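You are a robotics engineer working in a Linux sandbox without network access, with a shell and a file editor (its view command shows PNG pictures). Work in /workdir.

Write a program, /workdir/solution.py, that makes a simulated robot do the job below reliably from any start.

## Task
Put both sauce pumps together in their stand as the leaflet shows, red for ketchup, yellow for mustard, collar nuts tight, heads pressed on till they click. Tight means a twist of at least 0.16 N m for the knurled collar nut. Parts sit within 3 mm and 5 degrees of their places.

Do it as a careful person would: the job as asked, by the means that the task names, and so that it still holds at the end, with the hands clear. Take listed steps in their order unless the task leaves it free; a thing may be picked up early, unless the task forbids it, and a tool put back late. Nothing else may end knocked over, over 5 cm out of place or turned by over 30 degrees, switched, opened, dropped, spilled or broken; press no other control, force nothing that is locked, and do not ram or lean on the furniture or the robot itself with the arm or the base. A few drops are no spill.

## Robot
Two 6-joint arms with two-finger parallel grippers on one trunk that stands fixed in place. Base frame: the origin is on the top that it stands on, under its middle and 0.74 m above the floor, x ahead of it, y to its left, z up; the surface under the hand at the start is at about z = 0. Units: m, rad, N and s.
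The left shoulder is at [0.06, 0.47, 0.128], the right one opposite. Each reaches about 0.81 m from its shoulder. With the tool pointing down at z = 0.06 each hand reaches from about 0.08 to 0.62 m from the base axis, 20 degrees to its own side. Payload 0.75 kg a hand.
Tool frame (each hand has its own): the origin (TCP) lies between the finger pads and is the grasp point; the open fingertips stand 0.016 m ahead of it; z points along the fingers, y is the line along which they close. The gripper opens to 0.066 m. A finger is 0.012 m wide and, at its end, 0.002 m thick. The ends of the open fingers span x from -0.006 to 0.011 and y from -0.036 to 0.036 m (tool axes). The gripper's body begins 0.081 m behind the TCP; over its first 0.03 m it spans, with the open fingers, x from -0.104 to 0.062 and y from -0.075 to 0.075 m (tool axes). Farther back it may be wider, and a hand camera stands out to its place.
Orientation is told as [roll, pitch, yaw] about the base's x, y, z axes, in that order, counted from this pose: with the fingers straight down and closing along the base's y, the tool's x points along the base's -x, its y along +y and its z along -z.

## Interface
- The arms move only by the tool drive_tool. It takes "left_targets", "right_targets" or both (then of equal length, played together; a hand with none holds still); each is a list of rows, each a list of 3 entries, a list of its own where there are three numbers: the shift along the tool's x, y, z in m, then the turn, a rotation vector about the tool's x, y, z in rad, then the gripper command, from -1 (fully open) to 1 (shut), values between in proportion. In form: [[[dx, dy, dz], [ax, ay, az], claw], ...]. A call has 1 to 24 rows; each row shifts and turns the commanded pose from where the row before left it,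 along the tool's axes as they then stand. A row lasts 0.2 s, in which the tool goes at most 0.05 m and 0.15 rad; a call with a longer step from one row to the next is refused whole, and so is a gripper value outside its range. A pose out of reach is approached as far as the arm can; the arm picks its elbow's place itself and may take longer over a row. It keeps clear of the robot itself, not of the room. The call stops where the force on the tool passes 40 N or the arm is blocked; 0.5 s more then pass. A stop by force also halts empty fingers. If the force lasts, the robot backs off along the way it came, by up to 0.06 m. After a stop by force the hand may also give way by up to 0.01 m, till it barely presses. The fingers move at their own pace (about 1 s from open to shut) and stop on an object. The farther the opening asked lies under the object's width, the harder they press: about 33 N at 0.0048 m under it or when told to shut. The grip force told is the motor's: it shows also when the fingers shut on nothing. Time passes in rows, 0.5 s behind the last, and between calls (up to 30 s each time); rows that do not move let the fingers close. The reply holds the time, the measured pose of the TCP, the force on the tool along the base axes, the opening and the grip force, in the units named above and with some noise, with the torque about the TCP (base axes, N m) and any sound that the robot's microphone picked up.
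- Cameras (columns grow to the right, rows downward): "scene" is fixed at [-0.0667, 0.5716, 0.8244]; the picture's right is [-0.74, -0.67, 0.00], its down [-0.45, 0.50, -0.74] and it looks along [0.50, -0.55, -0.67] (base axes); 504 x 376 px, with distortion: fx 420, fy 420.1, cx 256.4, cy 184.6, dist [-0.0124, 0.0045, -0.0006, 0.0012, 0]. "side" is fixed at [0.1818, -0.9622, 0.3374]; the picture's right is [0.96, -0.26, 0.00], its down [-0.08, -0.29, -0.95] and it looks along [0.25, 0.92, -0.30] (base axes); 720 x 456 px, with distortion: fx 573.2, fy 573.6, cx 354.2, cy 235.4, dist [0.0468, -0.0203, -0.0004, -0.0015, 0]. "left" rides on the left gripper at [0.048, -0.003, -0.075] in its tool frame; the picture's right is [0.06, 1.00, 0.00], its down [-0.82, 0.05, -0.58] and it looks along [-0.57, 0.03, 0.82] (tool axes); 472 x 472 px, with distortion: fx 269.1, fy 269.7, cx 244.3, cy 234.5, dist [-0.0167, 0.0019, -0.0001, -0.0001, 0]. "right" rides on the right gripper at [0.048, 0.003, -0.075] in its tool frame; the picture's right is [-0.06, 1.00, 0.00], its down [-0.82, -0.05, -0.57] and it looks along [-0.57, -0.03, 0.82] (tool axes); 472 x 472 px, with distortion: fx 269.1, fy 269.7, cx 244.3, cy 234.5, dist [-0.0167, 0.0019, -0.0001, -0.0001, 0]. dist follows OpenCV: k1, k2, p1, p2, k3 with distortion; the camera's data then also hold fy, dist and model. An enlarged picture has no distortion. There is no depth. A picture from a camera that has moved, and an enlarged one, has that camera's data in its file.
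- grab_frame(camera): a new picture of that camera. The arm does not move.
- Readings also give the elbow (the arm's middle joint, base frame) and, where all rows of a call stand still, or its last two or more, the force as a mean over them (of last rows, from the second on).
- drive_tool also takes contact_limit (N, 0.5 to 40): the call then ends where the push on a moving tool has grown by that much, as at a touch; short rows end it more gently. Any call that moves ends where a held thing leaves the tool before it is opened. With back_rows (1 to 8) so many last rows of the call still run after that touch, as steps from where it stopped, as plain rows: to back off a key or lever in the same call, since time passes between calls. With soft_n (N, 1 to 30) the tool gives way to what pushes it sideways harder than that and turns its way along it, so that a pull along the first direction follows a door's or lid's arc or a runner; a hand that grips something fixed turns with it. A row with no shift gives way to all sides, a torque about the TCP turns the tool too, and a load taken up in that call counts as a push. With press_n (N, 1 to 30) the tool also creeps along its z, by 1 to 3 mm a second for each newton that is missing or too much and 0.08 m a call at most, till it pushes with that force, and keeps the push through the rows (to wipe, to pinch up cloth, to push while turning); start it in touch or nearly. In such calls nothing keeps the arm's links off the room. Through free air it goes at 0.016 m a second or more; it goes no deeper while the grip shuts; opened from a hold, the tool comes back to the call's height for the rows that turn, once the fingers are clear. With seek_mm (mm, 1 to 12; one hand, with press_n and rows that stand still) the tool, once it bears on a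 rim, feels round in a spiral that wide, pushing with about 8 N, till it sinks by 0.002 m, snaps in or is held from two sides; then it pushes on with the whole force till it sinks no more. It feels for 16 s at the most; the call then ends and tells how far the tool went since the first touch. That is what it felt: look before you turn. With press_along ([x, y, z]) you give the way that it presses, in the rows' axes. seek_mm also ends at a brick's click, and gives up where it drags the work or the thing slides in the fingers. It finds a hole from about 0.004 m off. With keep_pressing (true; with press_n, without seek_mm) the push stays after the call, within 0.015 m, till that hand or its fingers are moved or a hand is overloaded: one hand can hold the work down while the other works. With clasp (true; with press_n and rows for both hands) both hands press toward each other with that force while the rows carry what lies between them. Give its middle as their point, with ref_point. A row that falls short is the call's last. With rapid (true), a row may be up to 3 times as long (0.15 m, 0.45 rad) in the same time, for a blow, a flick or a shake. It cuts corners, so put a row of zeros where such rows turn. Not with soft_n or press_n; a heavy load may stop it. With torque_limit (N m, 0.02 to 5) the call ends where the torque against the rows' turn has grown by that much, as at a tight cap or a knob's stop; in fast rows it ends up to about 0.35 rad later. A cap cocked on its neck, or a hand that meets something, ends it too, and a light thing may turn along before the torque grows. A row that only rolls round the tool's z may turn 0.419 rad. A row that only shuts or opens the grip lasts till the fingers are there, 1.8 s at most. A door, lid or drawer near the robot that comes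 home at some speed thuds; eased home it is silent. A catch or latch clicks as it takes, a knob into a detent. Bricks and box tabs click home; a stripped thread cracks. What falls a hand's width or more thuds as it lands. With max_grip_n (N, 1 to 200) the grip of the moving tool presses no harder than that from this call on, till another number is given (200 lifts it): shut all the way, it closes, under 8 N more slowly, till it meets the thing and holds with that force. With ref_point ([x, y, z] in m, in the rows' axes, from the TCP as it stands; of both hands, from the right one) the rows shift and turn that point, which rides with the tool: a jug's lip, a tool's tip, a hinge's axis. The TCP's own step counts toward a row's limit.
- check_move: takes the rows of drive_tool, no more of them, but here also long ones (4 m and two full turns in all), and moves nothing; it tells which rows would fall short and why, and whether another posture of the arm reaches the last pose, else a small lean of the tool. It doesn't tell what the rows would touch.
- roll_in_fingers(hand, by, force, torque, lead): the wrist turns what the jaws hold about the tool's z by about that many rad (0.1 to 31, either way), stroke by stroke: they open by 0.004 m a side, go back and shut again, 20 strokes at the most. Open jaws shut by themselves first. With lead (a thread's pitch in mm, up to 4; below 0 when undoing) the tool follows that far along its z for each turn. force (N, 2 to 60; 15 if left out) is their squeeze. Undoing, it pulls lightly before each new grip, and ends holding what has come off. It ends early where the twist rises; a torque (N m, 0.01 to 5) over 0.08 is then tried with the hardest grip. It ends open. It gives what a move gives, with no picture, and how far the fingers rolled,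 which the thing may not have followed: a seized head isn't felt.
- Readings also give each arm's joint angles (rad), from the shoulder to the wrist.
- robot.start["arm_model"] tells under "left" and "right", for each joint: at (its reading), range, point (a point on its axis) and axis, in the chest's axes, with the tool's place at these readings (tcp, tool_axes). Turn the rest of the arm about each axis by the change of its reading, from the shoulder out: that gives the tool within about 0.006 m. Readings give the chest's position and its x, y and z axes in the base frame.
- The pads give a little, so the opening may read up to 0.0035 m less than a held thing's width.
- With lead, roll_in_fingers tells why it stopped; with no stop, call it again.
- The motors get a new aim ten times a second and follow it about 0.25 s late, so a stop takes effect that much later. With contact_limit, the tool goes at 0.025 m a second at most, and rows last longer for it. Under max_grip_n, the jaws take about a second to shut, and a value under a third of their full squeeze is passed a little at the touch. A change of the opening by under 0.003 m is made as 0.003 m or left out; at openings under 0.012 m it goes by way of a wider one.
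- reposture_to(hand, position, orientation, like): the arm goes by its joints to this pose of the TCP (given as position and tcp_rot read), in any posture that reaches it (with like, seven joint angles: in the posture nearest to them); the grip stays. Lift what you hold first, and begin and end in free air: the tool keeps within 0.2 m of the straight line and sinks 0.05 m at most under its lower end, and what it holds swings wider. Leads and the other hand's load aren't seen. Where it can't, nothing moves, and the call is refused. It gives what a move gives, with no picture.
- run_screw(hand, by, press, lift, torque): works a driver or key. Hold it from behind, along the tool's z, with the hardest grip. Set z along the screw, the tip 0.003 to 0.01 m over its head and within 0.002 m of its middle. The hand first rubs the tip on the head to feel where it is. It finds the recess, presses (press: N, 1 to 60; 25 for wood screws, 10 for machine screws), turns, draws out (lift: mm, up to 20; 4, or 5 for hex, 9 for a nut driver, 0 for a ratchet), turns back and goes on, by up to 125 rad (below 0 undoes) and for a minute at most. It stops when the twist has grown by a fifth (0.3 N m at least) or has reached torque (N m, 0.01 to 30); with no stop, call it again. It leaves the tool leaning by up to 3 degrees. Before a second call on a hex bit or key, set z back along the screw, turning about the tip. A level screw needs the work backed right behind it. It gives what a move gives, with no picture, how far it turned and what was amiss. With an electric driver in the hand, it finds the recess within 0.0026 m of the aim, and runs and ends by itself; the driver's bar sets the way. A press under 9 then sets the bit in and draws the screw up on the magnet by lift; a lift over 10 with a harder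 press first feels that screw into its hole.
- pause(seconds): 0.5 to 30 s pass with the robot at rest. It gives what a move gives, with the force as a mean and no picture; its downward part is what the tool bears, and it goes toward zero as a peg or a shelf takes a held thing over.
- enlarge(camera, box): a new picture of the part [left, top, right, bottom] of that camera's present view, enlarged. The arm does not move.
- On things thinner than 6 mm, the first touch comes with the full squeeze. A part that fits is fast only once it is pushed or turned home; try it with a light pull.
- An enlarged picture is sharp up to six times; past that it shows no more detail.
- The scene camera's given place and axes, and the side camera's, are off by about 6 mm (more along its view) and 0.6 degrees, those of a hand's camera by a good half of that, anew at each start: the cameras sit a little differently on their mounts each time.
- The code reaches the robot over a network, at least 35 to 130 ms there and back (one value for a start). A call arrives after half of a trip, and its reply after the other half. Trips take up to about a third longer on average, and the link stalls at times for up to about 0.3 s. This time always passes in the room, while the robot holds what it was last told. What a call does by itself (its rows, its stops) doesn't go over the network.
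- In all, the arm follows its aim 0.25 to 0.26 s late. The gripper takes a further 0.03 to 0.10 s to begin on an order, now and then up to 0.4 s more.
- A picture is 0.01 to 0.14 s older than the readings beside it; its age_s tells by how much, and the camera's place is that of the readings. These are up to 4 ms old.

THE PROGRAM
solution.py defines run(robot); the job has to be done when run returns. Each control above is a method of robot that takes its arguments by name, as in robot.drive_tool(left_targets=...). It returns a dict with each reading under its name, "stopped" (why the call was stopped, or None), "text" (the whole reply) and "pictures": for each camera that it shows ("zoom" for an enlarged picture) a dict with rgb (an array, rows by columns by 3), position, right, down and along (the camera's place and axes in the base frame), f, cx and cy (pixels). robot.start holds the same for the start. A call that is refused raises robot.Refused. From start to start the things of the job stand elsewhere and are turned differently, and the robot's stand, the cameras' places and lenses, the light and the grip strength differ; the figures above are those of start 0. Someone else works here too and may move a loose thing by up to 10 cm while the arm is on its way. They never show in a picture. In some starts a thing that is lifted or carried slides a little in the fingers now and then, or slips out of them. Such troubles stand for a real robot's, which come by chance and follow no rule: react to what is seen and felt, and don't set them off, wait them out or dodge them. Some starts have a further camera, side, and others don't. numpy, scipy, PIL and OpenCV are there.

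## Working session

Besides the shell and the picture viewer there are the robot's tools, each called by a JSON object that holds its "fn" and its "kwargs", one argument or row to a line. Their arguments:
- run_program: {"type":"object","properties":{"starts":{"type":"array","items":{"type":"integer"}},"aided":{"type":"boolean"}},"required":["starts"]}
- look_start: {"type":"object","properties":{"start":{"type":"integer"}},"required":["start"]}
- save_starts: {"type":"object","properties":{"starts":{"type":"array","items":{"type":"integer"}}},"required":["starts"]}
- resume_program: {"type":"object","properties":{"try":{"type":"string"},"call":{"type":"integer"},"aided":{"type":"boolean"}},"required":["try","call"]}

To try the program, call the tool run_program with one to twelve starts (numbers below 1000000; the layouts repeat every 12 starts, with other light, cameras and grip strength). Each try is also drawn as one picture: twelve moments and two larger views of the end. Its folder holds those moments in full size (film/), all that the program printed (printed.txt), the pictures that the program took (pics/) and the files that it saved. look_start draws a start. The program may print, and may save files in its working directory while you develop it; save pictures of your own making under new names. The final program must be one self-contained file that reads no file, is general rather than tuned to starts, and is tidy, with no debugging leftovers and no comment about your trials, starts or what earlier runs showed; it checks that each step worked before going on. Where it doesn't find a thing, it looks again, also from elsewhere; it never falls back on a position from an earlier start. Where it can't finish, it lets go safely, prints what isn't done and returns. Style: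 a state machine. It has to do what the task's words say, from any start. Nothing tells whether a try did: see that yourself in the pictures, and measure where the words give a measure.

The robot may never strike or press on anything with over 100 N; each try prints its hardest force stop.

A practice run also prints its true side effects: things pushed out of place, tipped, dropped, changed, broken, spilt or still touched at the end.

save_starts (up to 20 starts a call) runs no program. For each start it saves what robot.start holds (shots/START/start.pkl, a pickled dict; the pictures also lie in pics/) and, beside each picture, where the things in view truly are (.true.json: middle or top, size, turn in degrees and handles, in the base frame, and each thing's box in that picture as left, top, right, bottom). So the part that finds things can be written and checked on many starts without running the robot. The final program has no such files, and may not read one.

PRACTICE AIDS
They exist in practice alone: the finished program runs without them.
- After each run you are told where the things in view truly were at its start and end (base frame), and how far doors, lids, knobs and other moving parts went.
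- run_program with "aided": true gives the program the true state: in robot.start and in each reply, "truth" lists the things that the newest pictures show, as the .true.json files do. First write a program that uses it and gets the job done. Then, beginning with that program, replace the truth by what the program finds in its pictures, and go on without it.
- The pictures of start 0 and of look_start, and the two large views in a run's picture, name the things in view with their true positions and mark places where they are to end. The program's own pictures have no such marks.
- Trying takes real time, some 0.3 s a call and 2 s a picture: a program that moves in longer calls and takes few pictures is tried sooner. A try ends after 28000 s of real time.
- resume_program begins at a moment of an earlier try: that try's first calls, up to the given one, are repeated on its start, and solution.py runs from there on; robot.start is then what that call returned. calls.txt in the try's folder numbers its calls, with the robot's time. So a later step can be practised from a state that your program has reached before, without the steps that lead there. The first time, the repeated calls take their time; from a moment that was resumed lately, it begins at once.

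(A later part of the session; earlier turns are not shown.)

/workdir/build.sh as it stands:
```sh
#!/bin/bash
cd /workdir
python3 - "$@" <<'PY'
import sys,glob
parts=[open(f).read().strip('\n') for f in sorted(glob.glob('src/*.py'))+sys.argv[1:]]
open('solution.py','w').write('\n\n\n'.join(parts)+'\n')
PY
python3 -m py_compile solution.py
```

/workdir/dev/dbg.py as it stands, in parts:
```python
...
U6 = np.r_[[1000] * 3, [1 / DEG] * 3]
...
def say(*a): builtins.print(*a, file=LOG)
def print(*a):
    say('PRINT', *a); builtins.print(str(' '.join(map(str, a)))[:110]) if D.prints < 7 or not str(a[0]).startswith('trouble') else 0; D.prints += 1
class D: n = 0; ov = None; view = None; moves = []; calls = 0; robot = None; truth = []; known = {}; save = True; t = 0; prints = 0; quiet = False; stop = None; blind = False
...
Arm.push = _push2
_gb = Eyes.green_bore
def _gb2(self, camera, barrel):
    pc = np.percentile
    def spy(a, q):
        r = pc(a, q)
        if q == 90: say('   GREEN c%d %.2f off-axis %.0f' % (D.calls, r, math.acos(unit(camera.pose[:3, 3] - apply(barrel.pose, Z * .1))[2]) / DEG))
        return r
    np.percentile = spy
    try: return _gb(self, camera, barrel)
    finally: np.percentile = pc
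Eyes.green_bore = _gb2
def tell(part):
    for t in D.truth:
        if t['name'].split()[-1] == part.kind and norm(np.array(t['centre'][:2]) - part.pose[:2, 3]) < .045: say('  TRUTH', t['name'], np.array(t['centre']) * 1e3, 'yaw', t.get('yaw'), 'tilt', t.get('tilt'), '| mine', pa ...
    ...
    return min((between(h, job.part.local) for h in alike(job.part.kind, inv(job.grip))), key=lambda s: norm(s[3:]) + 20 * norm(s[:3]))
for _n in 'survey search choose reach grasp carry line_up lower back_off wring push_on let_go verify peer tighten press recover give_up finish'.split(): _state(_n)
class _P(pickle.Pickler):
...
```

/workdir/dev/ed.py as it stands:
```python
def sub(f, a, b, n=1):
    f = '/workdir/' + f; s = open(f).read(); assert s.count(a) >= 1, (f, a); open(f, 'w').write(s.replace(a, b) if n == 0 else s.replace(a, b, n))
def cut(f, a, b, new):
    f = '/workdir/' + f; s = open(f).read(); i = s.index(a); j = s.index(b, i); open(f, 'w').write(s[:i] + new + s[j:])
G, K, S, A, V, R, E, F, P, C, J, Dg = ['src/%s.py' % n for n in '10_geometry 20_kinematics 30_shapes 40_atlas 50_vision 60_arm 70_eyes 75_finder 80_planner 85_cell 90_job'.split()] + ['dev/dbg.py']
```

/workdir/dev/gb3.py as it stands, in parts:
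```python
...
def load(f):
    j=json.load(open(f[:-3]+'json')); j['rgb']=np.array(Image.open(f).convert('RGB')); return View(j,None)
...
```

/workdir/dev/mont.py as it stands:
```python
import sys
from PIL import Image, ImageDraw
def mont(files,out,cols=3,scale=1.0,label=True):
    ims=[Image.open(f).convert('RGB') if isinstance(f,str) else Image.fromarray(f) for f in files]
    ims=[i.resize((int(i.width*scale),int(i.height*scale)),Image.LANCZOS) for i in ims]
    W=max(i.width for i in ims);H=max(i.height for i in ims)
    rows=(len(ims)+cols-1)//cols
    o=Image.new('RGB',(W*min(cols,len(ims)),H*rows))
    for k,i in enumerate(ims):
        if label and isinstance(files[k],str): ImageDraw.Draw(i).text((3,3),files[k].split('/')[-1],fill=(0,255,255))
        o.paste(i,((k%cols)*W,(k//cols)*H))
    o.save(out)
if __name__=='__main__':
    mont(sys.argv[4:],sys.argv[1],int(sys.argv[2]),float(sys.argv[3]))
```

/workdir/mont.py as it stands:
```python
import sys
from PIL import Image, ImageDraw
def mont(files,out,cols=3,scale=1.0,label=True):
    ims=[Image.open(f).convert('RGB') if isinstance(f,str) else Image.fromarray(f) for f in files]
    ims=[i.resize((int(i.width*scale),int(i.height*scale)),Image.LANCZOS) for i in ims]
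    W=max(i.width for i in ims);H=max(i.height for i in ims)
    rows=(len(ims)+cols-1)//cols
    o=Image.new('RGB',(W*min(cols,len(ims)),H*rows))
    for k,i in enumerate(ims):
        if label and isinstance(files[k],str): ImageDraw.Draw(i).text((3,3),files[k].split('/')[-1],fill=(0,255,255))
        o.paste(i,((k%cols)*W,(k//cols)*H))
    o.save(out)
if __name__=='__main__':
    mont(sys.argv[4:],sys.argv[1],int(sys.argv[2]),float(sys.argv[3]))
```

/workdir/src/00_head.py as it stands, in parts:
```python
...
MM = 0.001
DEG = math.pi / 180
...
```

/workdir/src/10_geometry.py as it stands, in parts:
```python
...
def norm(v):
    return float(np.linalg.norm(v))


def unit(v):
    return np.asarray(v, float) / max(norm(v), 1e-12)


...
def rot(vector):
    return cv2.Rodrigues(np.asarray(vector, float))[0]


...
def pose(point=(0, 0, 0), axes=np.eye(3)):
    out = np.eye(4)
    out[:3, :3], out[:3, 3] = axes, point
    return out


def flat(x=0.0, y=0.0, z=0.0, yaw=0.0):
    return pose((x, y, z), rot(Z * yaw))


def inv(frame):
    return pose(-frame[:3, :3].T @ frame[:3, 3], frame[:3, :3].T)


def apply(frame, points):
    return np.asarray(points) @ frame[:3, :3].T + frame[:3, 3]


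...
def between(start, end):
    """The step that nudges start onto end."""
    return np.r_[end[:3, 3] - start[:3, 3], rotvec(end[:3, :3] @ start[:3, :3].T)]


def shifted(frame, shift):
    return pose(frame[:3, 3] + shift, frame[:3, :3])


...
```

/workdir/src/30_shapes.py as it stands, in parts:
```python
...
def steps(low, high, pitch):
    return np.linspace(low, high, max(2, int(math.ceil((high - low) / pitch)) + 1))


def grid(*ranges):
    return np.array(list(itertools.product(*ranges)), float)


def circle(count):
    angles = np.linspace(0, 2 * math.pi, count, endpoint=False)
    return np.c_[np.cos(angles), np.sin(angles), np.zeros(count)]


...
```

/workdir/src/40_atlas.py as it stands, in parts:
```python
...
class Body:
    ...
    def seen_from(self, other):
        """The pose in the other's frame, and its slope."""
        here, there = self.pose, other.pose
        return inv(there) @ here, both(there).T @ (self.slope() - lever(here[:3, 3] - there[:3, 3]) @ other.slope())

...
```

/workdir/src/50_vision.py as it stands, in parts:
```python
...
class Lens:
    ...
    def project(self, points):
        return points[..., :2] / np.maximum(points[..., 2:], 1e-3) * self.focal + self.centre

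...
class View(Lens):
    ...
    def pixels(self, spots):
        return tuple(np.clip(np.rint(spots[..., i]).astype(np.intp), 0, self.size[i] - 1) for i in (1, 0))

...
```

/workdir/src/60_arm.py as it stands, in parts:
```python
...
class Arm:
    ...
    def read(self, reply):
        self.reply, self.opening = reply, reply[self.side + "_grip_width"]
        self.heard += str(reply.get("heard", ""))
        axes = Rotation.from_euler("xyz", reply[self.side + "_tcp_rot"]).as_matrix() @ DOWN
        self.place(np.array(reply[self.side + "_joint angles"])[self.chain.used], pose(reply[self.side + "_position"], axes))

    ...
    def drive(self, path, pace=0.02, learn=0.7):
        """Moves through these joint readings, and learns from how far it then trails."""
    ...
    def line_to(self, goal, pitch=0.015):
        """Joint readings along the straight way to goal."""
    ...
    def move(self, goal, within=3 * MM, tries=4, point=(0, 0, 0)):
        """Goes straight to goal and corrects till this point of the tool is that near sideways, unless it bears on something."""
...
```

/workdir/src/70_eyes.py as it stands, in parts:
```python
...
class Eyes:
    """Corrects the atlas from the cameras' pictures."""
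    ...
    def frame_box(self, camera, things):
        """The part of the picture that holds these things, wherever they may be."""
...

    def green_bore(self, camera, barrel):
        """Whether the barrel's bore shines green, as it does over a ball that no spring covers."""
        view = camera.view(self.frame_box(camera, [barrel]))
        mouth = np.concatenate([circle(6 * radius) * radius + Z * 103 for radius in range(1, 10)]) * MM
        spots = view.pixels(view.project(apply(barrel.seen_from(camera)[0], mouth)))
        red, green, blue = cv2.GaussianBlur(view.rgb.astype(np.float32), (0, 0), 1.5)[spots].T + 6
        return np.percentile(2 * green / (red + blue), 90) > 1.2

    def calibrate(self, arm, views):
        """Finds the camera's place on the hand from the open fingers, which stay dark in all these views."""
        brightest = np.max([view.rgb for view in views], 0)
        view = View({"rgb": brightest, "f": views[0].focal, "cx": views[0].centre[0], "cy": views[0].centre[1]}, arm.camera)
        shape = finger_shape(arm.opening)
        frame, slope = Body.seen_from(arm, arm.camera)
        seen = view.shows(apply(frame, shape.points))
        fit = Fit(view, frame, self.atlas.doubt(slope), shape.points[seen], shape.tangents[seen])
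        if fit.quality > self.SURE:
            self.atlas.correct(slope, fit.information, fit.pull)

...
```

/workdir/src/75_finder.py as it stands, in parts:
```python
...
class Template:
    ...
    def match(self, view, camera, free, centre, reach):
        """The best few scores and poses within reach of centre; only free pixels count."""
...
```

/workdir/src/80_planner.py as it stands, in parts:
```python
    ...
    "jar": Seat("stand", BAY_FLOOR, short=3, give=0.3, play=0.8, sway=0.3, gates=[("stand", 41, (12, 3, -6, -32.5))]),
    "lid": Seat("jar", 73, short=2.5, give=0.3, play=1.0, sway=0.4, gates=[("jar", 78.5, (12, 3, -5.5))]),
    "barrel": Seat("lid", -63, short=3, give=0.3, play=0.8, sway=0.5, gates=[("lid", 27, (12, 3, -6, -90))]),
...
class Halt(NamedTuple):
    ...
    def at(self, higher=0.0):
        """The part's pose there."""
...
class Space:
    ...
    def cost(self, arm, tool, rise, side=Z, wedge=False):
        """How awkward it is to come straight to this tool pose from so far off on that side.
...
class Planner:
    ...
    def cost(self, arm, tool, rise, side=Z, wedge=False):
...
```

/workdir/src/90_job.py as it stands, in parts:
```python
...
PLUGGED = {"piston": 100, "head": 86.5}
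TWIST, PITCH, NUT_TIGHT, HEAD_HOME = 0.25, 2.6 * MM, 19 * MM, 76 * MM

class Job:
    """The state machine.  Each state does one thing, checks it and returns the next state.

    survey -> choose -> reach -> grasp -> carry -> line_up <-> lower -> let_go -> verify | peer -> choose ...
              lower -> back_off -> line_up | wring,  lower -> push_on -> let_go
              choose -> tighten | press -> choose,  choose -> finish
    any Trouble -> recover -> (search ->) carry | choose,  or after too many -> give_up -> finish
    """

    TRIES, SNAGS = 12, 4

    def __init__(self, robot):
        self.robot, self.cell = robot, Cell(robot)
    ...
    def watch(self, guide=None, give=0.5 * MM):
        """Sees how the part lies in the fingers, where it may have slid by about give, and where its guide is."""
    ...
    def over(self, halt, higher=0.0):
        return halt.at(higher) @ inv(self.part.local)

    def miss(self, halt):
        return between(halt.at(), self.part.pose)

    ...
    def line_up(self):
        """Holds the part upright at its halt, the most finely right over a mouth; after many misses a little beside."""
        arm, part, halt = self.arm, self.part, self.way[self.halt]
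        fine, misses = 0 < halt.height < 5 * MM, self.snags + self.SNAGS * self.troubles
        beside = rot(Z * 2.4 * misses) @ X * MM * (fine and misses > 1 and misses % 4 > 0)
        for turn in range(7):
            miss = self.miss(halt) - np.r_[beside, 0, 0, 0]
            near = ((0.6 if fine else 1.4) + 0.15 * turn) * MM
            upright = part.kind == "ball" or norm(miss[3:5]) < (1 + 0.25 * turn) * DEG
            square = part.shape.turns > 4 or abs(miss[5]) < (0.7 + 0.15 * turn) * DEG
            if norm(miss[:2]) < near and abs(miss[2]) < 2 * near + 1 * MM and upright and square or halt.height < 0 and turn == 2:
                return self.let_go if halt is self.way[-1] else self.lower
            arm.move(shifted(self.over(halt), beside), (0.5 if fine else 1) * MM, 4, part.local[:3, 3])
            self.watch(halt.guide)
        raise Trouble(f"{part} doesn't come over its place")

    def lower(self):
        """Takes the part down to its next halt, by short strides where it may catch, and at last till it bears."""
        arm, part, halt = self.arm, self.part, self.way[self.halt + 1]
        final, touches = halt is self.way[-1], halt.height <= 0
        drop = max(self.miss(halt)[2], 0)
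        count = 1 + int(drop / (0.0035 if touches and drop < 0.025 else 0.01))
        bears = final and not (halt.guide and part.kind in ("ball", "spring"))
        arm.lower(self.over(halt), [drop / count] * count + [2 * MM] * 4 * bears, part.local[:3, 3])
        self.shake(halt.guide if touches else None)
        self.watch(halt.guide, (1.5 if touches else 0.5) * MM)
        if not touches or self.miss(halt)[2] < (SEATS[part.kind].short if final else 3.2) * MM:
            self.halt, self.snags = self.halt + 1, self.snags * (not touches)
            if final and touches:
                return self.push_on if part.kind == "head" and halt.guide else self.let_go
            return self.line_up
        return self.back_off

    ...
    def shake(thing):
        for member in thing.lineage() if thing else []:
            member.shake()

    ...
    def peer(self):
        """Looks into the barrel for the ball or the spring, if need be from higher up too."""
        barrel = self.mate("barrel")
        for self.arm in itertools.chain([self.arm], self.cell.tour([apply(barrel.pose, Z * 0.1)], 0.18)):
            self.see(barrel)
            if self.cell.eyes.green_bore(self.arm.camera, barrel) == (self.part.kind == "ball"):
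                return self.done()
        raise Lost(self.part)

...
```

View /tmp/m.png

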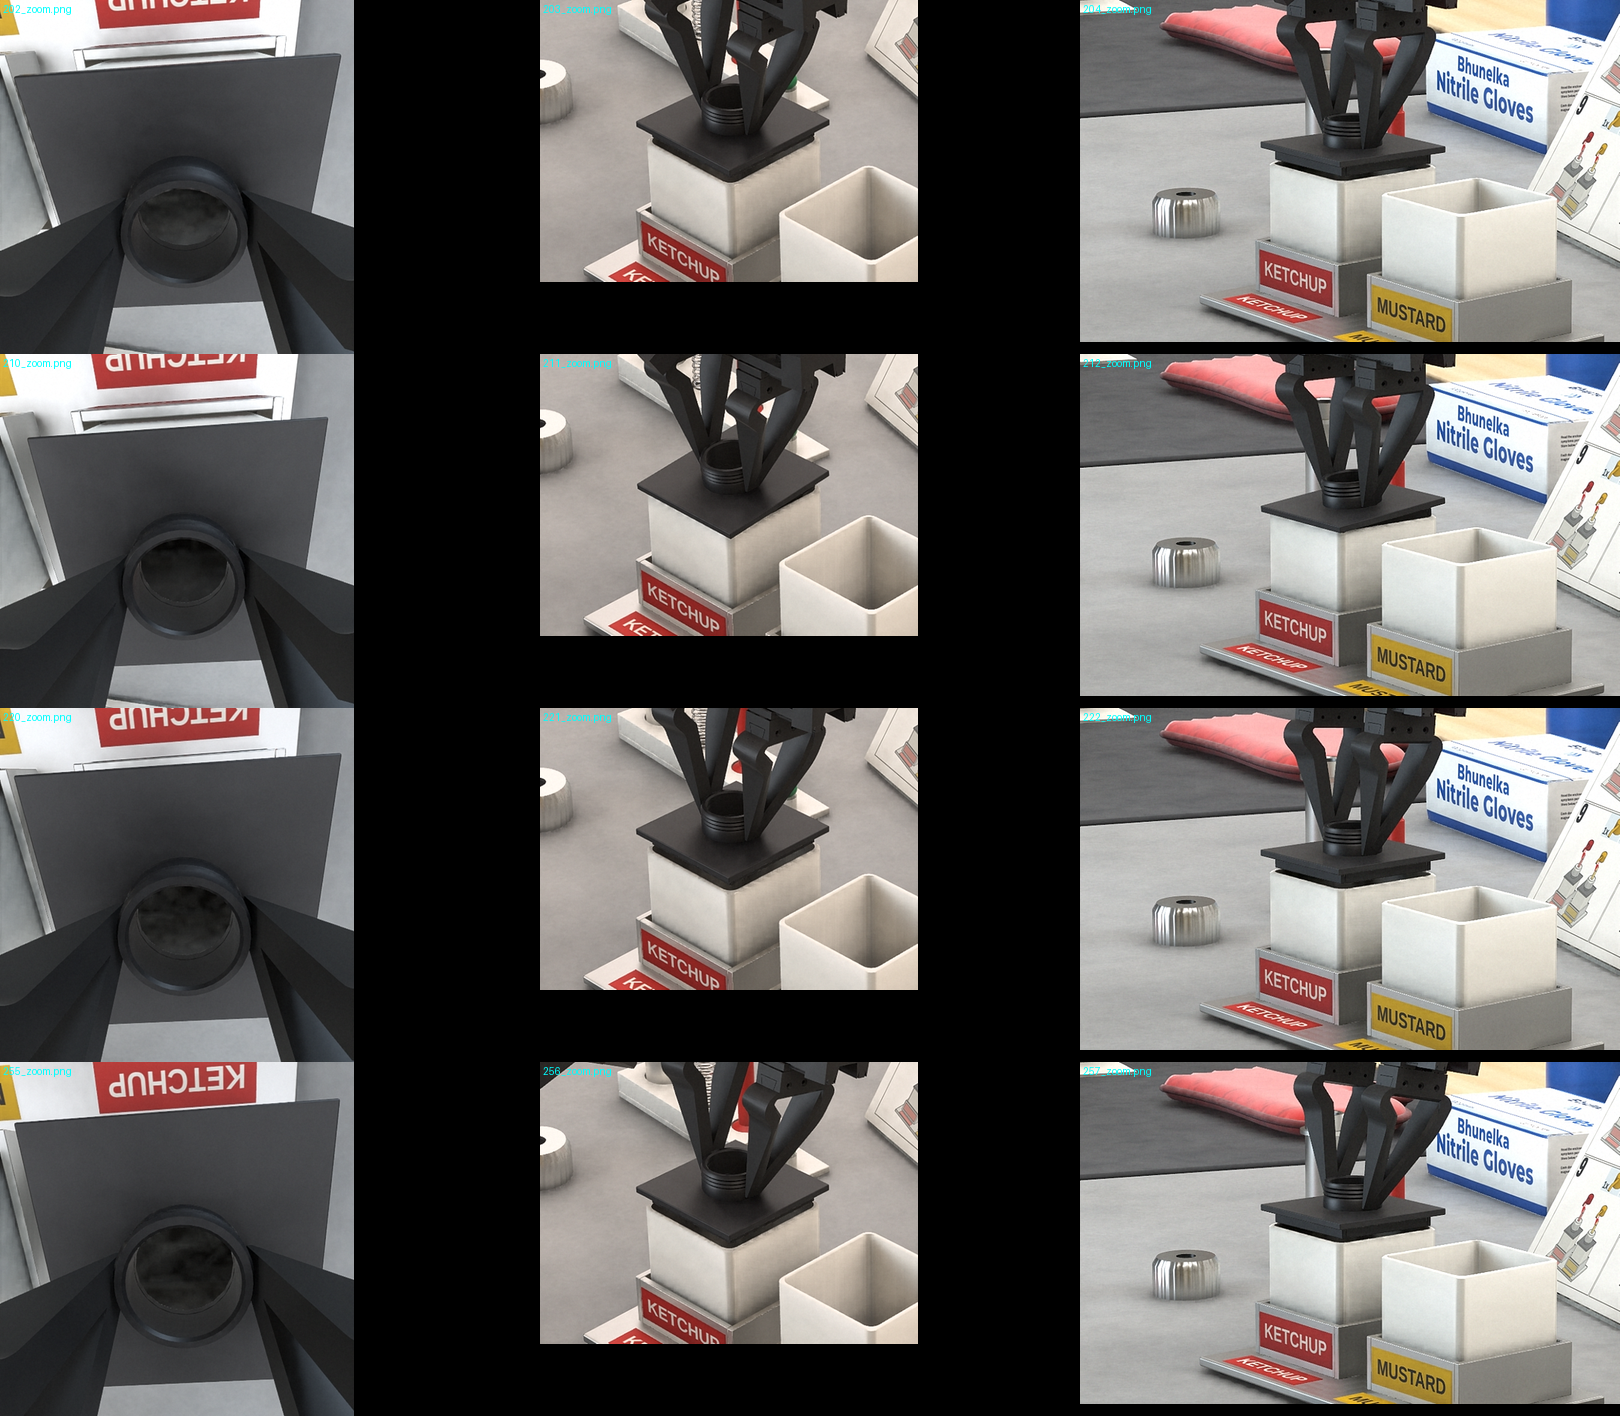

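```bash
cd /workdir && python3 - <<'E'
import glob,re,collections
cnt=collections.Counter(); tot=collections.Counter()
for f in sorted(glob.glob('runs/03[46]*/log.txt')+glob.glob('runs/04[02]*/log.txt')):
    c=collections.Counter()
    for l in open(f):
        m=re.match(r"STATE (back_off|let_go) .*the (\w+) pump's (\w+)",l)
        if m and m[1]=='back_off': c[m[2][0]+m[3]]+=1; cnt[m[3]]+=1
        if m and m[1]=='let_go': tot[m[3]]+=1
    print(f[5:16],dict(c))
print(cnt,tot)
E
grep -E "STATE (line_up|back_off|let_go).*yellow pump's lid" runs/042_start54/log.txt | cut -c7-170;  grep -E "STATE (line_up|back_off|let_go).*yellow pump's lid" runs/040_start49/log.txt | cut -c7-170
```

```text
034_start21 {'ylid': 1, 'rbarrel': 1, 'rnut': 1}
034_start29 {'rjar': 1, 'yjar': 3, 'rlid': 1, 'rnut': 1}
034_start30 {'ylid': 5}
034_start31 {'ylid': 1, 'rspring': 1, 'rnut': 1}
034_start32 {'rlid': 3, 'rbarrel': 3}
034_start34 {'rlid': 8, 'rnut': 2}
036_start35 {}
036_start36 {'rlid': 2, 'ylid': 2, 'yspring': 1}
036_start37 {'ypiston': 1}
036_start38 {'rspring': 1, 'ynut': 1}
036_start39 {'rspring': 2, 'rnut': 1}
036_start40 {'rlid': 11, 'ylid': 3}
040_start47 {}
040_start48 {'rbarrel': 1, 'rnut': 1}
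040_start49 {'rlid': 4, 'ylid': 5, 'rnut': 3, 'ynut': 1}
040_start50 {'rlid': 1, 'rnut': 3}
040_start51 {'ylid': 1, 'ynut': 1}
040_start52 {'rbarrel': 1, 'rnut': 1, 'ynut': 1}
042_start53 {'rspring': 1}
042_start54 {'ylid': 7, 'rspring': 2}
042_start55 {}
042_start56 {}
042_start57 {'ylid': 2, 'rpiston': 1}
042_start58 {'rjar': 1, 'rlid': 1, 'rspring': 1}
Counter({'lid': 58, 'nut': 18, 'spring': 9, 'barrel': 6, 'jar': 5, 'piston': 2}) Counter({'barrel': 53, 'jar': 49, 'spring': 49, 'lid': 48, 'ball': 46, 'head': 46, 'piston': 44, 'nut': 42})
line_up c288 t370 real589 cpu100 the yellow pump's lid h12 inhand [-0.6  0.1 -0.7  0.2  0.3  0.1] lean 0.2 miss [ 0.1 -0.4  1.9] tilt 1
line_up c294 t374 real596 cpu101 the yellow pump's lid h3 inhand [-0.7  0.1 -0.6  0.2  0.3  0.1] lean 0.2 miss [-0.4  0.7 -1.4] tilt 0
back_off c306 t382 real609 cpu103 the yellow pump's lid h3 inhand [-1.   0.2 -0.8 -0.5 -0.8 -0.1] lean 1.9 miss [-1.3  2.3 -3.5] tilt 1
line_up c310 t385 real614 cpu103 the yellow pump's lid h3 inhand [-1.   0.3 -1.  -0.5 -1.  -0.1] lean 2.1 miss [-1.1  3.3  3.4] tilt 1
back_off c323 t394 real629 cpu105 the yellow pump's lid h3 inhand [-0.7  0.2 -1.7 -0.1 -0.7  0.1] lean 0.1 miss [-0.   0.3 -2.3] tilt 1
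line_up c327 t396 real634 cpu105 the yellow pump's lid h3 inhand [-0.8  0.1 -1.6 -0.  -0.6  0.1] lean 0.2 miss [0.8 0.5 2.1] tilt 1
back_off c339 t405 real648 cpu107 the yellow pump's lid h3 inhand [-0.7  0.1 -1.7  0.1 -0.4  0.1] lean 0.1 miss [ 2.2 -0.2 -2.4] tilt 0
line_up c343 t407 real653 cpu107 the yellow pump's lid h3 inhand [-0.6  0.1 -1.8  0.1 -0.4  0.1] lean 0.1 miss [3.2 0.2 1.1] tilt 1
back_off c355 t415 real669 cpu109 the yellow pump's lid h3 inhand [-0.7  0.1 -1.7  0.2 -0.6  0.1] lean 0.1 miss [ 1.  -0.6 -2.5] tilt 1
line_up c359 t417 real675 cpu109 the yellow pump's lid h3 inhand [-0.7  0.1 -1.6  0.2 -0.7  0.1] lean 0.3 miss [ 0.5 -1.2  1.3] tilt 1
back_off c372 t426 real696 cpu110 the yellow pump's lid h3 inhand [-0.7 -0.  -1.5  0.4  0.   0.2] lean 0.1 miss [ 0.9  0.7 -2.3] tilt 1
line_up c383 t435 real716 cpu112 the yellow pump's lid h12 inhand [-0.6 -0.  -1.6  0.5  0.   0.1] lean 0.9 miss [-0.  -0.7  1.4] tilt 1
line_up c389 t439 real726 cpu113 the yellow pump's lid h3 inhand [-0.6 -0.  -1.6  0.5  0.   0.2] lean 0.7 miss [ 0.6  0.2 -1.5] tilt 1
back_off c395 t443 real737 cpu114 the yellow pump's lid h3 inhand [-0.5 -0.1 -1.4  0.9  0.3  0.2] lean 0.2 miss [ 0.3  0.2 -2.2] tilt 1
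line_up c399 t445 real742 cpu114 the yellow pump's lid h3 inhand [-0.5 -0.1 -1.5  0.9  0.3  0.2] lean 0.3 miss [0.7 0.6 1.3] tilt 1
back_off c411 t453 real761 cpu116 the yellow pump's lid h3 inhand [-0.5 -0.2 -1.4  0.9  0.5  0.2] lean 0.3 miss [ 0.9 -0.7 -2.4] tilt 1
line_up c415 t456 real767 cpu117 the yellow pump's lid h3 inhand [-0.4 -0.1 -1.5  0.9  0.5  0.2] lean 0.2 miss [ 0.6 -2.1  5.1] tilt 1
let_go c430 t467 real788 cpu118 the yellow pump's lid h-6 inhand [-0.5 -0.2 -1.3  1.1  0.3  0.4] lean 0.6 miss [-0.2  0.7  0.2] tilt 2
line_up c305 t315 real624 cpu91 the yellow pump's lid h12 inhand [ 0.   0.1  4.6 -0.2  0.  -2.8] lean 0.1 miss [-0.3 -0.7  0.9] tilt 0
line_up c310 t318 real631 cpu91 the yellow pump's lid h3 inhand [ 0.   0.1  4.6 -0.2 -0.  -2.8] lean 0.3 miss [-1.   0.4 -1.6] tilt 1
back_off c321 t325 real649 cpu93 the yellow pump's lid h3 inhand [-1.3  0.   4.5  0.3 -3.8 -2.9] lean 4.3 miss [ 2.2  1.2 -5.9] tilt 1
line_up c325 t327 real654 cpu94 the yellow pump's lid h3 inhand [-1.4  0.   4.5  0.3 -3.7 -2.8] lean 4.2 miss [2.9 1.6 0.3] tilt 1
back_off c346 t342 real686 cpu96 the yellow pump's lid h3 inhand [-1.1 -0.4  3.7  1.7 -3.5 -2.7] lean 1.7 miss [ 0.7 -0.4 -4.3] tilt 4
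line_up c350 t345 real692 cpu97 the yellow pump's lid h3 inhand [-1.2 -0.5  3.9  1.7 -3.5 -2.7] lean 1.7 miss [1.1 0.1 0.2] tilt 4
back_off c360 t351 real707 cpu98 the yellow pump's lid h3 inhand [-1.2 -0.5  3.9  1.8 -3.6 -2.6] lean 0.4 miss [ 0.6 -0.2 -3.6] tilt 4
line_up c364 t353 real712 cpu99 the yellow pump's lid h3 inhand [-1.2 -0.5  3.9  1.7 -3.6 -2.7] lean 0.4 miss [-0.5 -1.7  0.9] tilt 4
back_off c386 t369 real738 cpu101 the yellow pump's lid h3 inhand [-3.3 -0.7  2.8  2.6 -9.1 -2.7] lean 5.9 miss [ 3.5  1.1 -5.9] tilt 4
line_up c390 t371 real743 cpu102 the yellow pump's lid h3 inhand [-3.5 -0.8  3.2  2.6 -9.  -2.6] lean 5.8 miss [4.  0.6 1.9] tilt 4
back_off c410 t386 real768 cpu104 the yellow pump's lid h3 inhand [ -4.3  -0.7   2.7   2.3 -11.9  -2.1] lean 2.9 miss [ 2.   1.  -4.5] tilt 9
line_up c421 t394 real783 cpu106 the yellow pump's lid h12 inhand [ -4.5  -0.7   2.8   2.4 -11.9  -2.1] lean 0.2 miss [ 0.3 -0.3  0.3] tilt 12
line_up c426 t397 real789 cpu107 the yellow pump's lid h3 inhand [ -4.4  -0.7   2.8   2.3 -11.9  -2.1] lean 0.4 miss [ 0.3 -1.1 -2.2] tilt 12
let_go c441 t409 real810 cpu108 the yellow pump's lid h-6 inhand [ -4.3  -0.6   2.6   2.  -11.9  -2.2] lean 0.3 miss [ 0.4 -0.1 -0.7] tilt 12
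```

```bash
cd /workdir && python3 - <<'E'
exec(open('dev/ed.py').read())
sub(P,'gates=[("jar", 78.5, (12, 3, -5.5))]','gates=[("jar", 80, (12, 4.5, -7))]')
sub(J,'''TWIST, PITCH,''','''# The lid's way in: how far toward its dipped corner (mm), how high over its seat (mm) and how much dipped (degrees).
TUCK = [(-2.5, 12.5, 5), (-2.5, 8, 5), (0, 8, 5), (2.5, 8, 5), (2.5, 5, 4), (1.5, 3, 0)]
TWIST, PITCH,''')
sub(J,'''                return self.let_go if halt is self.way[-1] else self.lower
''','''                return self.let_go if halt is self.way[-1] else self.tuck if fine and part.kind == "lid" else self.lower
''')
sub(J,'beside = rot(Z * 2.4 * misses) @ X * MM * (fine and misses > 1 and misses % 4 > 0)','beside = rot(Z * 2.4 * misses) @ X * min(0.7 + 0.1 * misses, 2.2) * MM * (fine and misses > 1 and misses % 4 > 0)')
sub(J,'''    def lower(self):
''','''    def tuck(self):
        """Dips one corner of the lid into the jar and slides it into the jar's corner, which squares the two up."""
        arm, lid, halt, planner = self.arm, self.part, self.way[-1], self.planner()

        def tool(corner, slide, height, dip):
            return halt.at(height * MM) @ pose(corner * slide * MM, rot(unit(np.cross(Z, corner)) * dip * DEG)) @ inv(lid.local)

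        corners = sorted(grid((-1, 1), (-1, 1), [0]), key=lambda corner: planner.cost(arm, tool(corner, *TUCK[0]), 0.01))
        for slide, height, dip in TUCK:
            goal = tool(corners[(self.snags + self.troubles) % 3], slide, height, dip)
            if slide < 0:
                arm.move(goal, 0.7 * MM, 2, lid.local[:3, 3])
            else:
                arm.drive(arm.line_to(goal), pace=0.008, learn=0.0)
        return self.lower

    def lower(self):
''')
sub(J,'''              lower -> back_off -> line_up | wring,  lower -> push_on -> let_go''','''              line_up -> tuck -> lower,  lower -> back_off -> line_up | wring,  lower -> push_on -> let_go''')
sub(J,'''            if self.cell.eyes.green_bore(self.arm.camera, barrel) == (self.part.kind == "ball"):
''','''            if self.cell.eyes.topmost_in(barrel, self.arm.camera) == self.part.kind:
''')
cut(E,'    def green_bore(','    def calibrate(','''    def topmost_in(self, barrel, camera):
        """What shows in the barrel's bore: the spring by its bright coils, else the ball by its green shine, or None."""
        view = camera.view(self.frame_box(camera, [barrel]))

        def rings(radii):
            points = np.concatenate([circle(int(40 * radius)) * radius + Z * 103 for radius in radii]) * MM
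            return view.pixels(view.project(apply(barrel.seen_from(camera)[0], points)))

        mouth, rim = rings(steps(0.25, 9, 0.25)), rings([12.5, 13])
        smooth = cv2.GaussianBlur(view.rgb, (0, 0), 1.5)
        red, green, blue = smooth.transpose(2, 0, 1) + 6.0
        glints = cv2.subtract(smooth, cv2.medianBlur(smooth, 15))[..., 1] / np.median(green[rim])
        if np.percentile(glints[mouth], 98) > 0.06:
            return "spring"
        tint = 2 * green / (red + blue)
        return "ball" if np.percentile(tint[mouth], 90) > 1.17 * np.median(tint[rim]) else None

''')
sub(Dg,"line_up lower back_off","line_up tuck lower back_off")
cut(Dg,'_gb = Eyes.green_bore','def tell(part)','''_gb = Eyes.topmost_in
def _gb2(self, barrel, camera):
    pc = np.percentile; got = []
    def spy(a, q):
        r = pc(a, q)
        if q > 80: got.append('%.3f' % r)
        return r
    np.percentile = spy
    try: r = _gb(self, barrel, camera)
    finally: np.percentile = pc
    say('   BORE c%d' % D.calls, r, *got, 'off-axis %.0f' % (math.acos(unit(camera.pose[:3, 3] - apply(barrel.pose, Z * .1))[2]) / DEG), 'balls', [np.array(t['centre']) * 1e3 for t in D.truth if 'ball' in t['name']]); return r
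Eyes.topmost_in = _gb2
''')
E
sed -n '/def topmost_in/,/def register/p' src/70_eyes.py | tail -22; ls runs/042_start54/ck | head -12; cat dev/x3.py
cat > dev/x8.py <<'E'
# lid insertion with injected offsets
RESUME = ('042_start54', int(os.environ.get('CK', CKPT)), 'choose')
_tuck = Job.tuck
def trial(self):
    arm, lid, halt, top = self.arm, self.part, self.way[-1], self.way[-2]
    tests = [(0,0,0),(2,0,0),(-2,0,0),(0,2,0),(0,-2,0),(1.5,1.5,0),(-1.5,1.5,0),(1.5,-1.5,0),(-1.5,-1.5,0),(0,0,1.5),(0,0,-1.5),(1,0,1),(0,-1,-1),(3,0,0),(0,3,0),(0,0,0)]
    way = list(self.way)
    for bx, by, byaw in tests:
        local = lid.local; off = flat(bx * MM, by * MM, 0, byaw * DEG)
        lid.local = local @ inv(off); s0 = self.cell.stand.pose
        _tuck(self)
        arm.lower(self.over(halt), [2 * MM] * 5, lid.local[:3, 3])
        lid.local = local; self.shake(halt.guide); self.watch(halt.guide, 1.5 * MM)
        builtins.print('T', (bx, by, byaw), 'miss', self.miss(halt) * U6, 'inhand', between(local, lid.local)[3:] / DEG, 'stand %.1f' % (norm(between(s0, self.cell.stand.pose)[:3]) * 1e3))
        arm.move(shifted(arm.pose, Z * 14 * MM), 2 * MM, 1); self.shake(halt.guide); self.watch(halt.guide, 1 * MM)
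        self.line_up()
    return None
Job.tuck = trial
E
```

```text
        mouth, rim = rings(steps(0.25, 9, 0.25)), rings([12.5, 13])
        smooth = cv2.GaussianBlur(view.rgb, (0, 0), 1.5)
        red, green, blue = smooth.transpose(2, 0, 1) + 6.0
        glints = cv2.subtract(smooth, cv2.medianBlur(smooth, 15))[..., 1] / np.median(green[rim])
        if np.percentile(glints[mouth], 98) > 0.06:
            return "spring"
        tint = 2 * green / (red + blue)
        return "ball" if np.percentile(tint[mouth], 90) > 1.17 * np.median(tint[rim]) else None

    def calibrate(self, arm, views):
        """Finds the camera's place on the hand from the open fingers, which stay dark in all these views."""
        brightest = np.max([view.rgb for view in views], 0)
        view = View({"rgb": brightest, "f": views[0].focal, "cx": views[0].centre[0], "cy": views[0].centre[1]}, arm.camera)
        shape = finger_shape(arm.opening)
        frame, slope = Body.seen_from(arm, arm.camera)
        seen = view.shows(apply(frame, shape.points))
        fit = Fit(view, frame, self.atlas.doubt(slope), shape.points[seen], shape.tangents[seen])
        if fit.quality > self.SURE:
            self.atlas.correct(slope, fit.information, fit.pull)

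    def register(self, things):
0059.pkl
0118.pkl
0132.pkl
0138.pkl
0141.pkl
0201.pkl
0210.pkl
0214.pkl
0218.pkl
0264.pkl
0372.pkl
0435.pkl
RESUME = {24: ('027_start24', 171, 'choose'), 26: ('027_start26', 84, 'search'), 25: ('027_start25', 100, 'search')}[START]
_done = Job.done
Job.done = lambda s: (_done(s), s.finish)[1]
```

```bash
cd /workdir && python3 - <<'E'
exec(open('dev/ed.py').read())
sub(J,'''            if self.cell.eyes.topmost_in(barrel, self.arm.camera) == self.part.kind:
''','''            if self.cell.eyes.bare_ball(self.arm.camera, barrel) == (self.part.kind == "ball"):
''')
sub(E,'''    def topmost_in(self, barrel, camera):
        """What shows in the barrel's bore: the spring by its bright coils, else the ball by its green shine, or None."""''','''    def bare_ball(self, camera, barrel):
        """Whether the barrel's bore has the green shine of a ball, and no glint of a spring's coils."""''')
sub(E,'''        if np.percentile(glints[mouth], 98) > 0.06:
            return "spring"
        tint = 2 * green / (red + blue)
        return "ball" if np.percentile(tint[mouth], 90) > 1.17 * np.median(tint[rim]) else None
''','''        tint = 2 * green / (red + blue)
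        return np.percentile(glints[mouth], 98) < 0.06 and np.percentile(tint[mouth], 90) > 1.17 * np.median(tint[rim])
''')
sub(Dg,'topmost_in','bare_ball',0); sub(Dg,'self, barrel, camera','self, camera, barrel',0)
E
sed -i "s/int(os.environ.get('CK', CKPT))/264/" dev/x8.py; ./build.sh dev/dbg.py dev/x8.py
```

```text
(no output)
```

{"fn": "resume_program", "kwargs": {
  "try": "042_start54",
  "call": 264
}}

```text
start 54: the program ran to its end; ended at 746 s after 489 calls; force stops 0; side effects: sp lid1 is still touched; picture: runs/044_start54/film.png
truly, at the start (base frame, m): pump stand middle [0.271, -0.207, 0.021], turned -93.0 degrees; sauce jar middle [0.332, 0.027, 0.04], turned -85.0 degrees; jar lid middle [0.129, -0.099, 0.014], turned -99.0 degrees; pump barrel middle [0.456, 0.084, 0.057], turned -101.0 degrees; valve ball middle [0.43, -0.053, 0.022], turned -101.0 degrees; pump spring middle [0.447, 0.035, 0.033], turned -101.0 degrees; red piston middle [0.438, -0.01, 0.049], turned -101.0 degrees; sauce jar middle [0.334, -0.407, 0.04], turned -93.0 degrees; jar lid middle [0.225, -0.39, 0.014], turned -101.0 degrees; pump barrel middle [0.427, -0.4, 0.057], turned -87.0 degrees; valve ball middle [0.419, -0.26, 0.022], turned -87.0 degrees; pump spring middle [0.424, -0.35, 0.033], turned -87.0 degrees; yellow piston middle [0.421, -0.304, 0.049], turned -87.0 degrees; knurled collar nut middle [0.338, 0.131, 0.013], turned -79.0 degrees; red pump head middle [0.219, 0.095, 0.012], turned -93.0 degrees; knurled collar nut middle [0.433, -0.508, 0.013], turned -92.0 degrees
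truly, at the end (base frame, m): pump stand middle [0.271, -0.207, 0.021], turned -93.0 degrees; sauce jar middle [0.284, -0.151, 0.049], turned -3.0 degrees; jar lid middle [0.284, -0.15, 0.096], turned -93.0 degrees; pump barrel middle [0.456, 0.084, 0.057], turned -101.0 degrees; valve ball middle [0.43, -0.053, 0.022], turned -101.0 degrees; pump spring middle [0.447, 0.035, 0.033], turned -101.0 degrees; red piston middle [0.438, -0.01, 0.049], turned -101.0 degrees; sauce jar middle [0.278, -0.264, 0.049], turned -93.0 degrees; jar lid middle [0.279, -0.266, 0.108], turned -93.0 degrees; pump barrel middle [0.427, -0.4, 0.057], turned -87.0 degrees; valve ball middle [0.419, -0.26, 0.022], turned -87.0 degrees; pump spring middle [0.424, -0.35, 0.033], turned -87.0 degrees; yellow piston middle [0.421, -0.304, 0.049], turned -87.0 degrees; knurled collar nut middle [0.338, 0.131, 0.013], turned -79.0 degrees; red pump head middle [0.219, 0.095, 0.012], turned -93.0 degrees; knurled collar nut middle [0.433, -0.508, 0.013], turned -92.0 degrees
T (0, 0, 0) miss [ 0.7  0.9  0.4  0.1 -0.2 -0.1] inhand [ 0.2  1.  -0. ] stand 0.2
T (2, 0, 0) miss [ 0.4 -0.4 -0.  -0.1 -0.2 -0.3] inhand [0.2 1.3 0. ] stand 0.1
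T (-2, 0, 0) miss [ 0.1  1.  -2.3 -0.1 -0.2 -0.5] inhand [ 0.1  0.4 -0. ] stand 0.3
T (0, 2, 0) miss [ 2.5  1.5  6.3  2.5 -3.1 -0. ] inhand [ 0.3 -3.6  0.6] stand 0.0
T (0, -2, 0) miss [ 0.6  0.7  0.3 -0.1 -0.1 -0.2] inhand [ 0.2  0.3 -0. ] stand 0.1
T (1.5, 1.5, 0) miss [ 3.3  0.8  4.9 -0.1 -1.  -0.1] inhand [0.6 0.3 0. ] stand 0.1
T (-1.5, 1.5, 0) miss [ 0.5  0.4 -0.1 -0.2  0.1 -0.1] inhand [ 0.1  0.3 -0.1] stand 0.3
T (1.5, -1.5, 0) miss [-1.2 -0.1 -0.1  0.1  0.1 -0.3] inhand [-0.   0.2  0. ] stand 0.2
T (-1.5, -1.5, 0) miss [ 0.  -0.2 -0.2  0.3 -0.2 -0. ] inhand [ 0.  0. -0.] stand 0.3
T (0, 0, 1.5) miss [ 0.3 -0.   0.   0.2  0.   0.5] inhand [0.  0.5 0.2] stand 0.2
T (0, 0, -1.5) miss [ 0.3  0.2  0.2 -0.2  0.3 -0.4] inhand [ 0.1  0.8 -0.2] stand 0.2
T (1, 0, 1) miss [ 0.8 -0.4  0.  -0.1  0.2  0. ] inhand [0.2 0.8 0.3] stand 0.3
T (0, -1, -1) miss [-0.9  0.8  5.9 -1.2  0.3 -1. ] inhand [ 0.8  1.2 -0.2] stand 0.0
T (3, 0, 0) miss [-1.6 -0.8  5.4 -1.9  0.1 -0.1] inhand [ 1.   1.9 -0. ] stand 0.1
T (0, 3, 0) miss [-0.1  2.3  1.2 -0.5  0.8 -0.4] inhand [-0.5  2.1 -0. ] stand 0.3
T (0, 0, 0) miss [ 0.8 -0.7 -0.2  0.1  0.2 -0.3] inhand [-0.   0.3 -0.1] stand 0.2
```

```bash
cd /workdir && grep -E "drive|STATE" runs/044_start54/log.txt | awk '/STATE line_up/{n++} n==14' | cut -c1-130 | head -24; sed -i 's/^TUCK = .*/TUCK = [(-4, 12.5, 5), (-4, 7.7, 5), (0, 7.7, 5), (3.5, 7.7, 5), (3, 4.5, 4), (1, 2.5, 0)]/' src/90_job.py; ./build.sh dev/dbg.py dev/x8.py
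```

```text
STATE line_up c637 t652 real667 cpu29 the yellow pump's lid h5 inhand [-0.3 -0.3 -1.3  1.4 -1.5  1.5] lean 0.7 miss [1.8 1.5 0.3] 
    c638 r drive1 [-1.9 -1.6 -0.3] miss [-0.8 -0.1  0.5] F [ 5.2  3.9 -0.1] w 35.3
    c639 r drive1 [ 0.7 -0.1 -0.5] miss [-0.8 -0.1  0.1] F [2.1 1.8 1. ] w 35.3
    c640 r drive1 [ 0.7  0.1 -0.1] miss [-0.6 -0.1  0.1] F [-0.7 -1.5 -0.6] w 35.3
    c641 r drive1 [ 0.6  0.1 -0.1] miss [0.6 0.9 0.5] F [-3.9 -2.4 -1.9] w 35.3
STATE tuck c644 t656 real673 cpu29 the yellow pump's lid 
    c645 r drive1 [-0.5 -1.   0.3] miss [ 1.  -0.8 -0.1] F [-3.3 -4.5 -2.2] w 35.3
    c646 r drive1 [-0.8  0.6  0.2] miss [ 0.4 -0.4  0.6] F [-2.9 -2.2 -1.4] w 35.3
    c647 r drive1 [-0.5  0.5 -5.1] miss [-0.3  0.1 -0.5] F [0.2 0.3 2.8] w 35.3
    c648 r drive1 [-2.   2.5  0.6] miss [-1.1 -0.1 -1.1] F [-1.8 -1.6 -1.6] w 35.3
    c649 r drive1 [-1.3  2.7  1.1] miss [ 0.7 -0.3  1.1] F [-3.2 -3.3 -2. ] w 35.3
    c650 r drive1 [-0.4 -0.1 -4.1] miss [ 0.3 -0.1  1. ] F [ 1.1 -0.1  3.3] w 35.3
    c651 r drive1 [ 1.9 -2.3 -2.9] miss [0.7 0.4 2.7] F [ 0.6  2.8 12.3] w 35.3
    c652 r drive1 [ 0.7 -2.  -2. ] miss [-0.5  1.9  2.1] F [ 0.9  2.5 11.6] w 35.3
    c653 r drive1 [ 0.5 -1.9 -4.1] miss [-0.2  1.8  4.1] F [-1.   0.8 12.4] w 35.3
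    c654 r drive1 [-0.  0. -0.] miss [-0.5  0.1 -0. ] F [0.5 1.2 5.4] w 35.3
    c658 r drive1 [ 0.   0.1 14. ] miss [-1.1 -0.8 -1.6] F [ 1.3  1.3 -3.6] w 35.3
```

{"fn": "resume_program", "kwargs": {
  "try": "042_start54",
  "call": 264
}}

```text
start 54: the program ran to its end; ended at 725 s after 466 calls; force stops 0; side effects: sp lid1 is still touched; picture: runs/045_start54/film.png
truly, at the start (base frame, m): pump stand middle [0.271, -0.207, 0.021], turned -93.0 degrees; sauce jar middle [0.332, 0.027, 0.04], turned -85.0 degrees; jar lid middle [0.129, -0.099, 0.014], turned -99.0 degrees; pump barrel middle [0.456, 0.084, 0.057], turned -101.0 degrees; valve ball middle [0.43, -0.053, 0.022], turned -101.0 degrees; pump spring middle [0.447, 0.035, 0.033], turned -101.0 degrees; red piston middle [0.438, -0.01, 0.049], turned -101.0 degrees; sauce jar middle [0.334, -0.407, 0.04], turned -93.0 degrees; jar lid middle [0.225, -0.39, 0.014], turned -101.0 degrees; pump barrel middle [0.427, -0.4, 0.057], turned -87.0 degrees; valve ball middle [0.419, -0.26, 0.022], turned -87.0 degrees; pump spring middle [0.424, -0.35, 0.033], turned -87.0 degrees; yellow piston middle [0.421, -0.304, 0.049], turned -87.0 degrees; knurled collar nut middle [0.338, 0.131, 0.013], turned -79.0 degrees; red pump head middle [0.219, 0.095, 0.012], turned -93.0 degrees; knurled collar nut middle [0.433, -0.508, 0.013], turned -92.0 degrees
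truly, at the end (base frame, m): pump stand middle [0.271, -0.207, 0.021], turned -93.0 degrees; sauce jar middle [0.284, -0.151, 0.049], turned -3.0 degrees; jar lid middle [0.284, -0.15, 0.096], turned -93.0 degrees; pump barrel middle [0.456, 0.084, 0.057], turned -101.0 degrees; valve ball middle [0.43, -0.053, 0.022], turned -101.0 degrees; pump spring middle [0.447, 0.035, 0.033], turned -101.0 degrees; red piston middle [0.438, -0.01, 0.049], turned -101.0 degrees; sauce jar middle [0.279, -0.264, 0.049], turned -93.0 degrees; jar lid middle [0.28, -0.266, 0.107], turned -93.0 degrees; pump barrel middle [0.427, -0.4, 0.057], turned -87.0 degrees; valve ball middle [0.419, -0.26, 0.022], turned -87.0 degrees; pump spring middle [0.424, -0.35, 0.033], turned -87.0 degrees; yellow piston middle [0.421, -0.304, 0.049], turned -87.0 degrees; knurled collar nut middle [0.338, 0.131, 0.013], turned -79.0 degrees; red pump head middle [0.219, 0.095, 0.012], turned -93.0 degrees; knurled collar nut middle [0.433, -0.508, 0.013], turned -92.0 degrees
T (0, 0, 0) miss [ 0.7  1.   0.4  0.1 -0.2 -0.2] inhand [0.  0.7 0. ] stand 0.2
T (2, 0, 0) miss [ 0.3 -0.7  1.5 -0.1  0.  -0.5] inhand [0.  1.  0.5] stand 0.1
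T (-2, 0, 0) miss [ 0.2  0.9 -2.4 -0.1 -0.1 -0.5] inhand [0.2 0.3 0. ] stand 0.4
T (0, 2, 0) miss [ 0.3 -0.1 -0.1  0.   0.2 -0.4] inhand [-0.1  0.2 -0. ] stand 0.3
T (0, -2, 0) miss [ 0.2  1.4  0.7  0.1 -0.2 -0.2] inhand [ 0.1  0.8 -0. ] stand 0.3
T (1.5, 1.5, 0) miss [ 0.3  1.4  1.3 -0.1 -0.1  0.2] inhand [0.5 1.3 0.2] stand 0.2
T (-1.5, 1.5, 0) miss [ 0.4  1.8 -1.9 -0.4  0.5  0.2] inhand [-0.   1.  -0.1] stand 0.2
T (1.5, -1.5, 0) miss [-0.5 -1.  -0.5  0.4 -0.3  0.3] inhand [ 0.2 -0.2  0.1] stand 0.0
T (-1.5, -1.5, 0) miss [-0.7 -0.3 -0.2  0.2 -0.2  0.1] inhand [0.1 0.1 0. ] stand 0.1
T (0, 0, 1.5) miss [-0.1 -0.6 -0.3  0.2 -0.1  0.7] inhand [0.1 0.4 0.5] stand 0.1
T (0, 0, -1.5) miss [ 1.1 -0.5 -0.1  0.5  0.2 -1.3] inhand [ 0.   0.4 -0.1] stand 0.1
T (1, 0, 1) miss [ 0.4 -0.4 -2.7 -0.3  0.   0.3] inhand [0.2 0.6 0. ] stand 0.1
T (0, -1, -1) miss [-0.5  0.3 -2.5 -0.3 -0.1 -0.9] inhand [ 0.3  0.6 -0. ] stand 0.3
T (3, 0, 0) miss [ 0.3 -1.7 -1.   1.1 -0.2 -0. ] inhand [-0.3 -0.3  0.2] stand 0.1
T (0, 3, 0) miss [0.9 1.2 0.9 0.1 0.3 0.4] inhand [-0.1  0.7  0.2] stand 0.3
T (0, 0, 0) miss [ 0.   0.5 -2.5 -0.  -0.  -0.3] inhand [-0.   0.1  0. ] stand 0.1
```

```bash
cd /workdir; python3 - <<'E'
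import json,glob,os
fs=sorted(glob.glob('runs/043_start60/pics/*_zoom.json'),key=lambda f:int(os.path.basename(f).split('_')[0]))
sel=[]
for f in fs:
    c=int(os.path.basename(f).split('_')[0]); j=json.load(open(f))
    if c>785 and j['position'][2]<.235 : sel.append((c,round(j['f']),[round(v*1e3) for v in j['position']]))
print(sel)
cs=[795,797,827]+[c for c,f,p in sel if f>300]
os.system('python3 mont.py /tmp/m.png 6 0.42 '+' '.join(f'runs/043_start60/pics/{c}_zoom.png' for c in cs[:24]))
E
```

```text
[(879, 263, [242, -138, 203]), (880, 1584, [242, -138, 203]), (881, 1584, [242, -138, 203]), (885, 1485, [234, -99, 149]), (886, 1469, [234, -99, 149]), (906, 263, [235, -126, 198]), (907, 1584, [235, -126, 198]), (909, 1521, [231, -120, 148]), (910, 1521, [231, -120, 148]), (1057, 263, [270, -201, 227]), (1058, 263, [270, -201, 227]), (1059, 263, [270, -201, 227]), (1102, 263, [294, -252, 215]), (1103, 1115, [294, -252, 215]), (1105, 792, [295, -251, 136]), (1108, 724, [293, -248, 119]), (1113, 626, [310, -247, 96]), (1114, 626, [310, -247, 96]), (1129, 776, [362, -294, 235]), (1163, 263, [346, -294, 227]), (1164, 1601, [346, -294, 227]), (1165, 1601, [346, -294, 227])]
```

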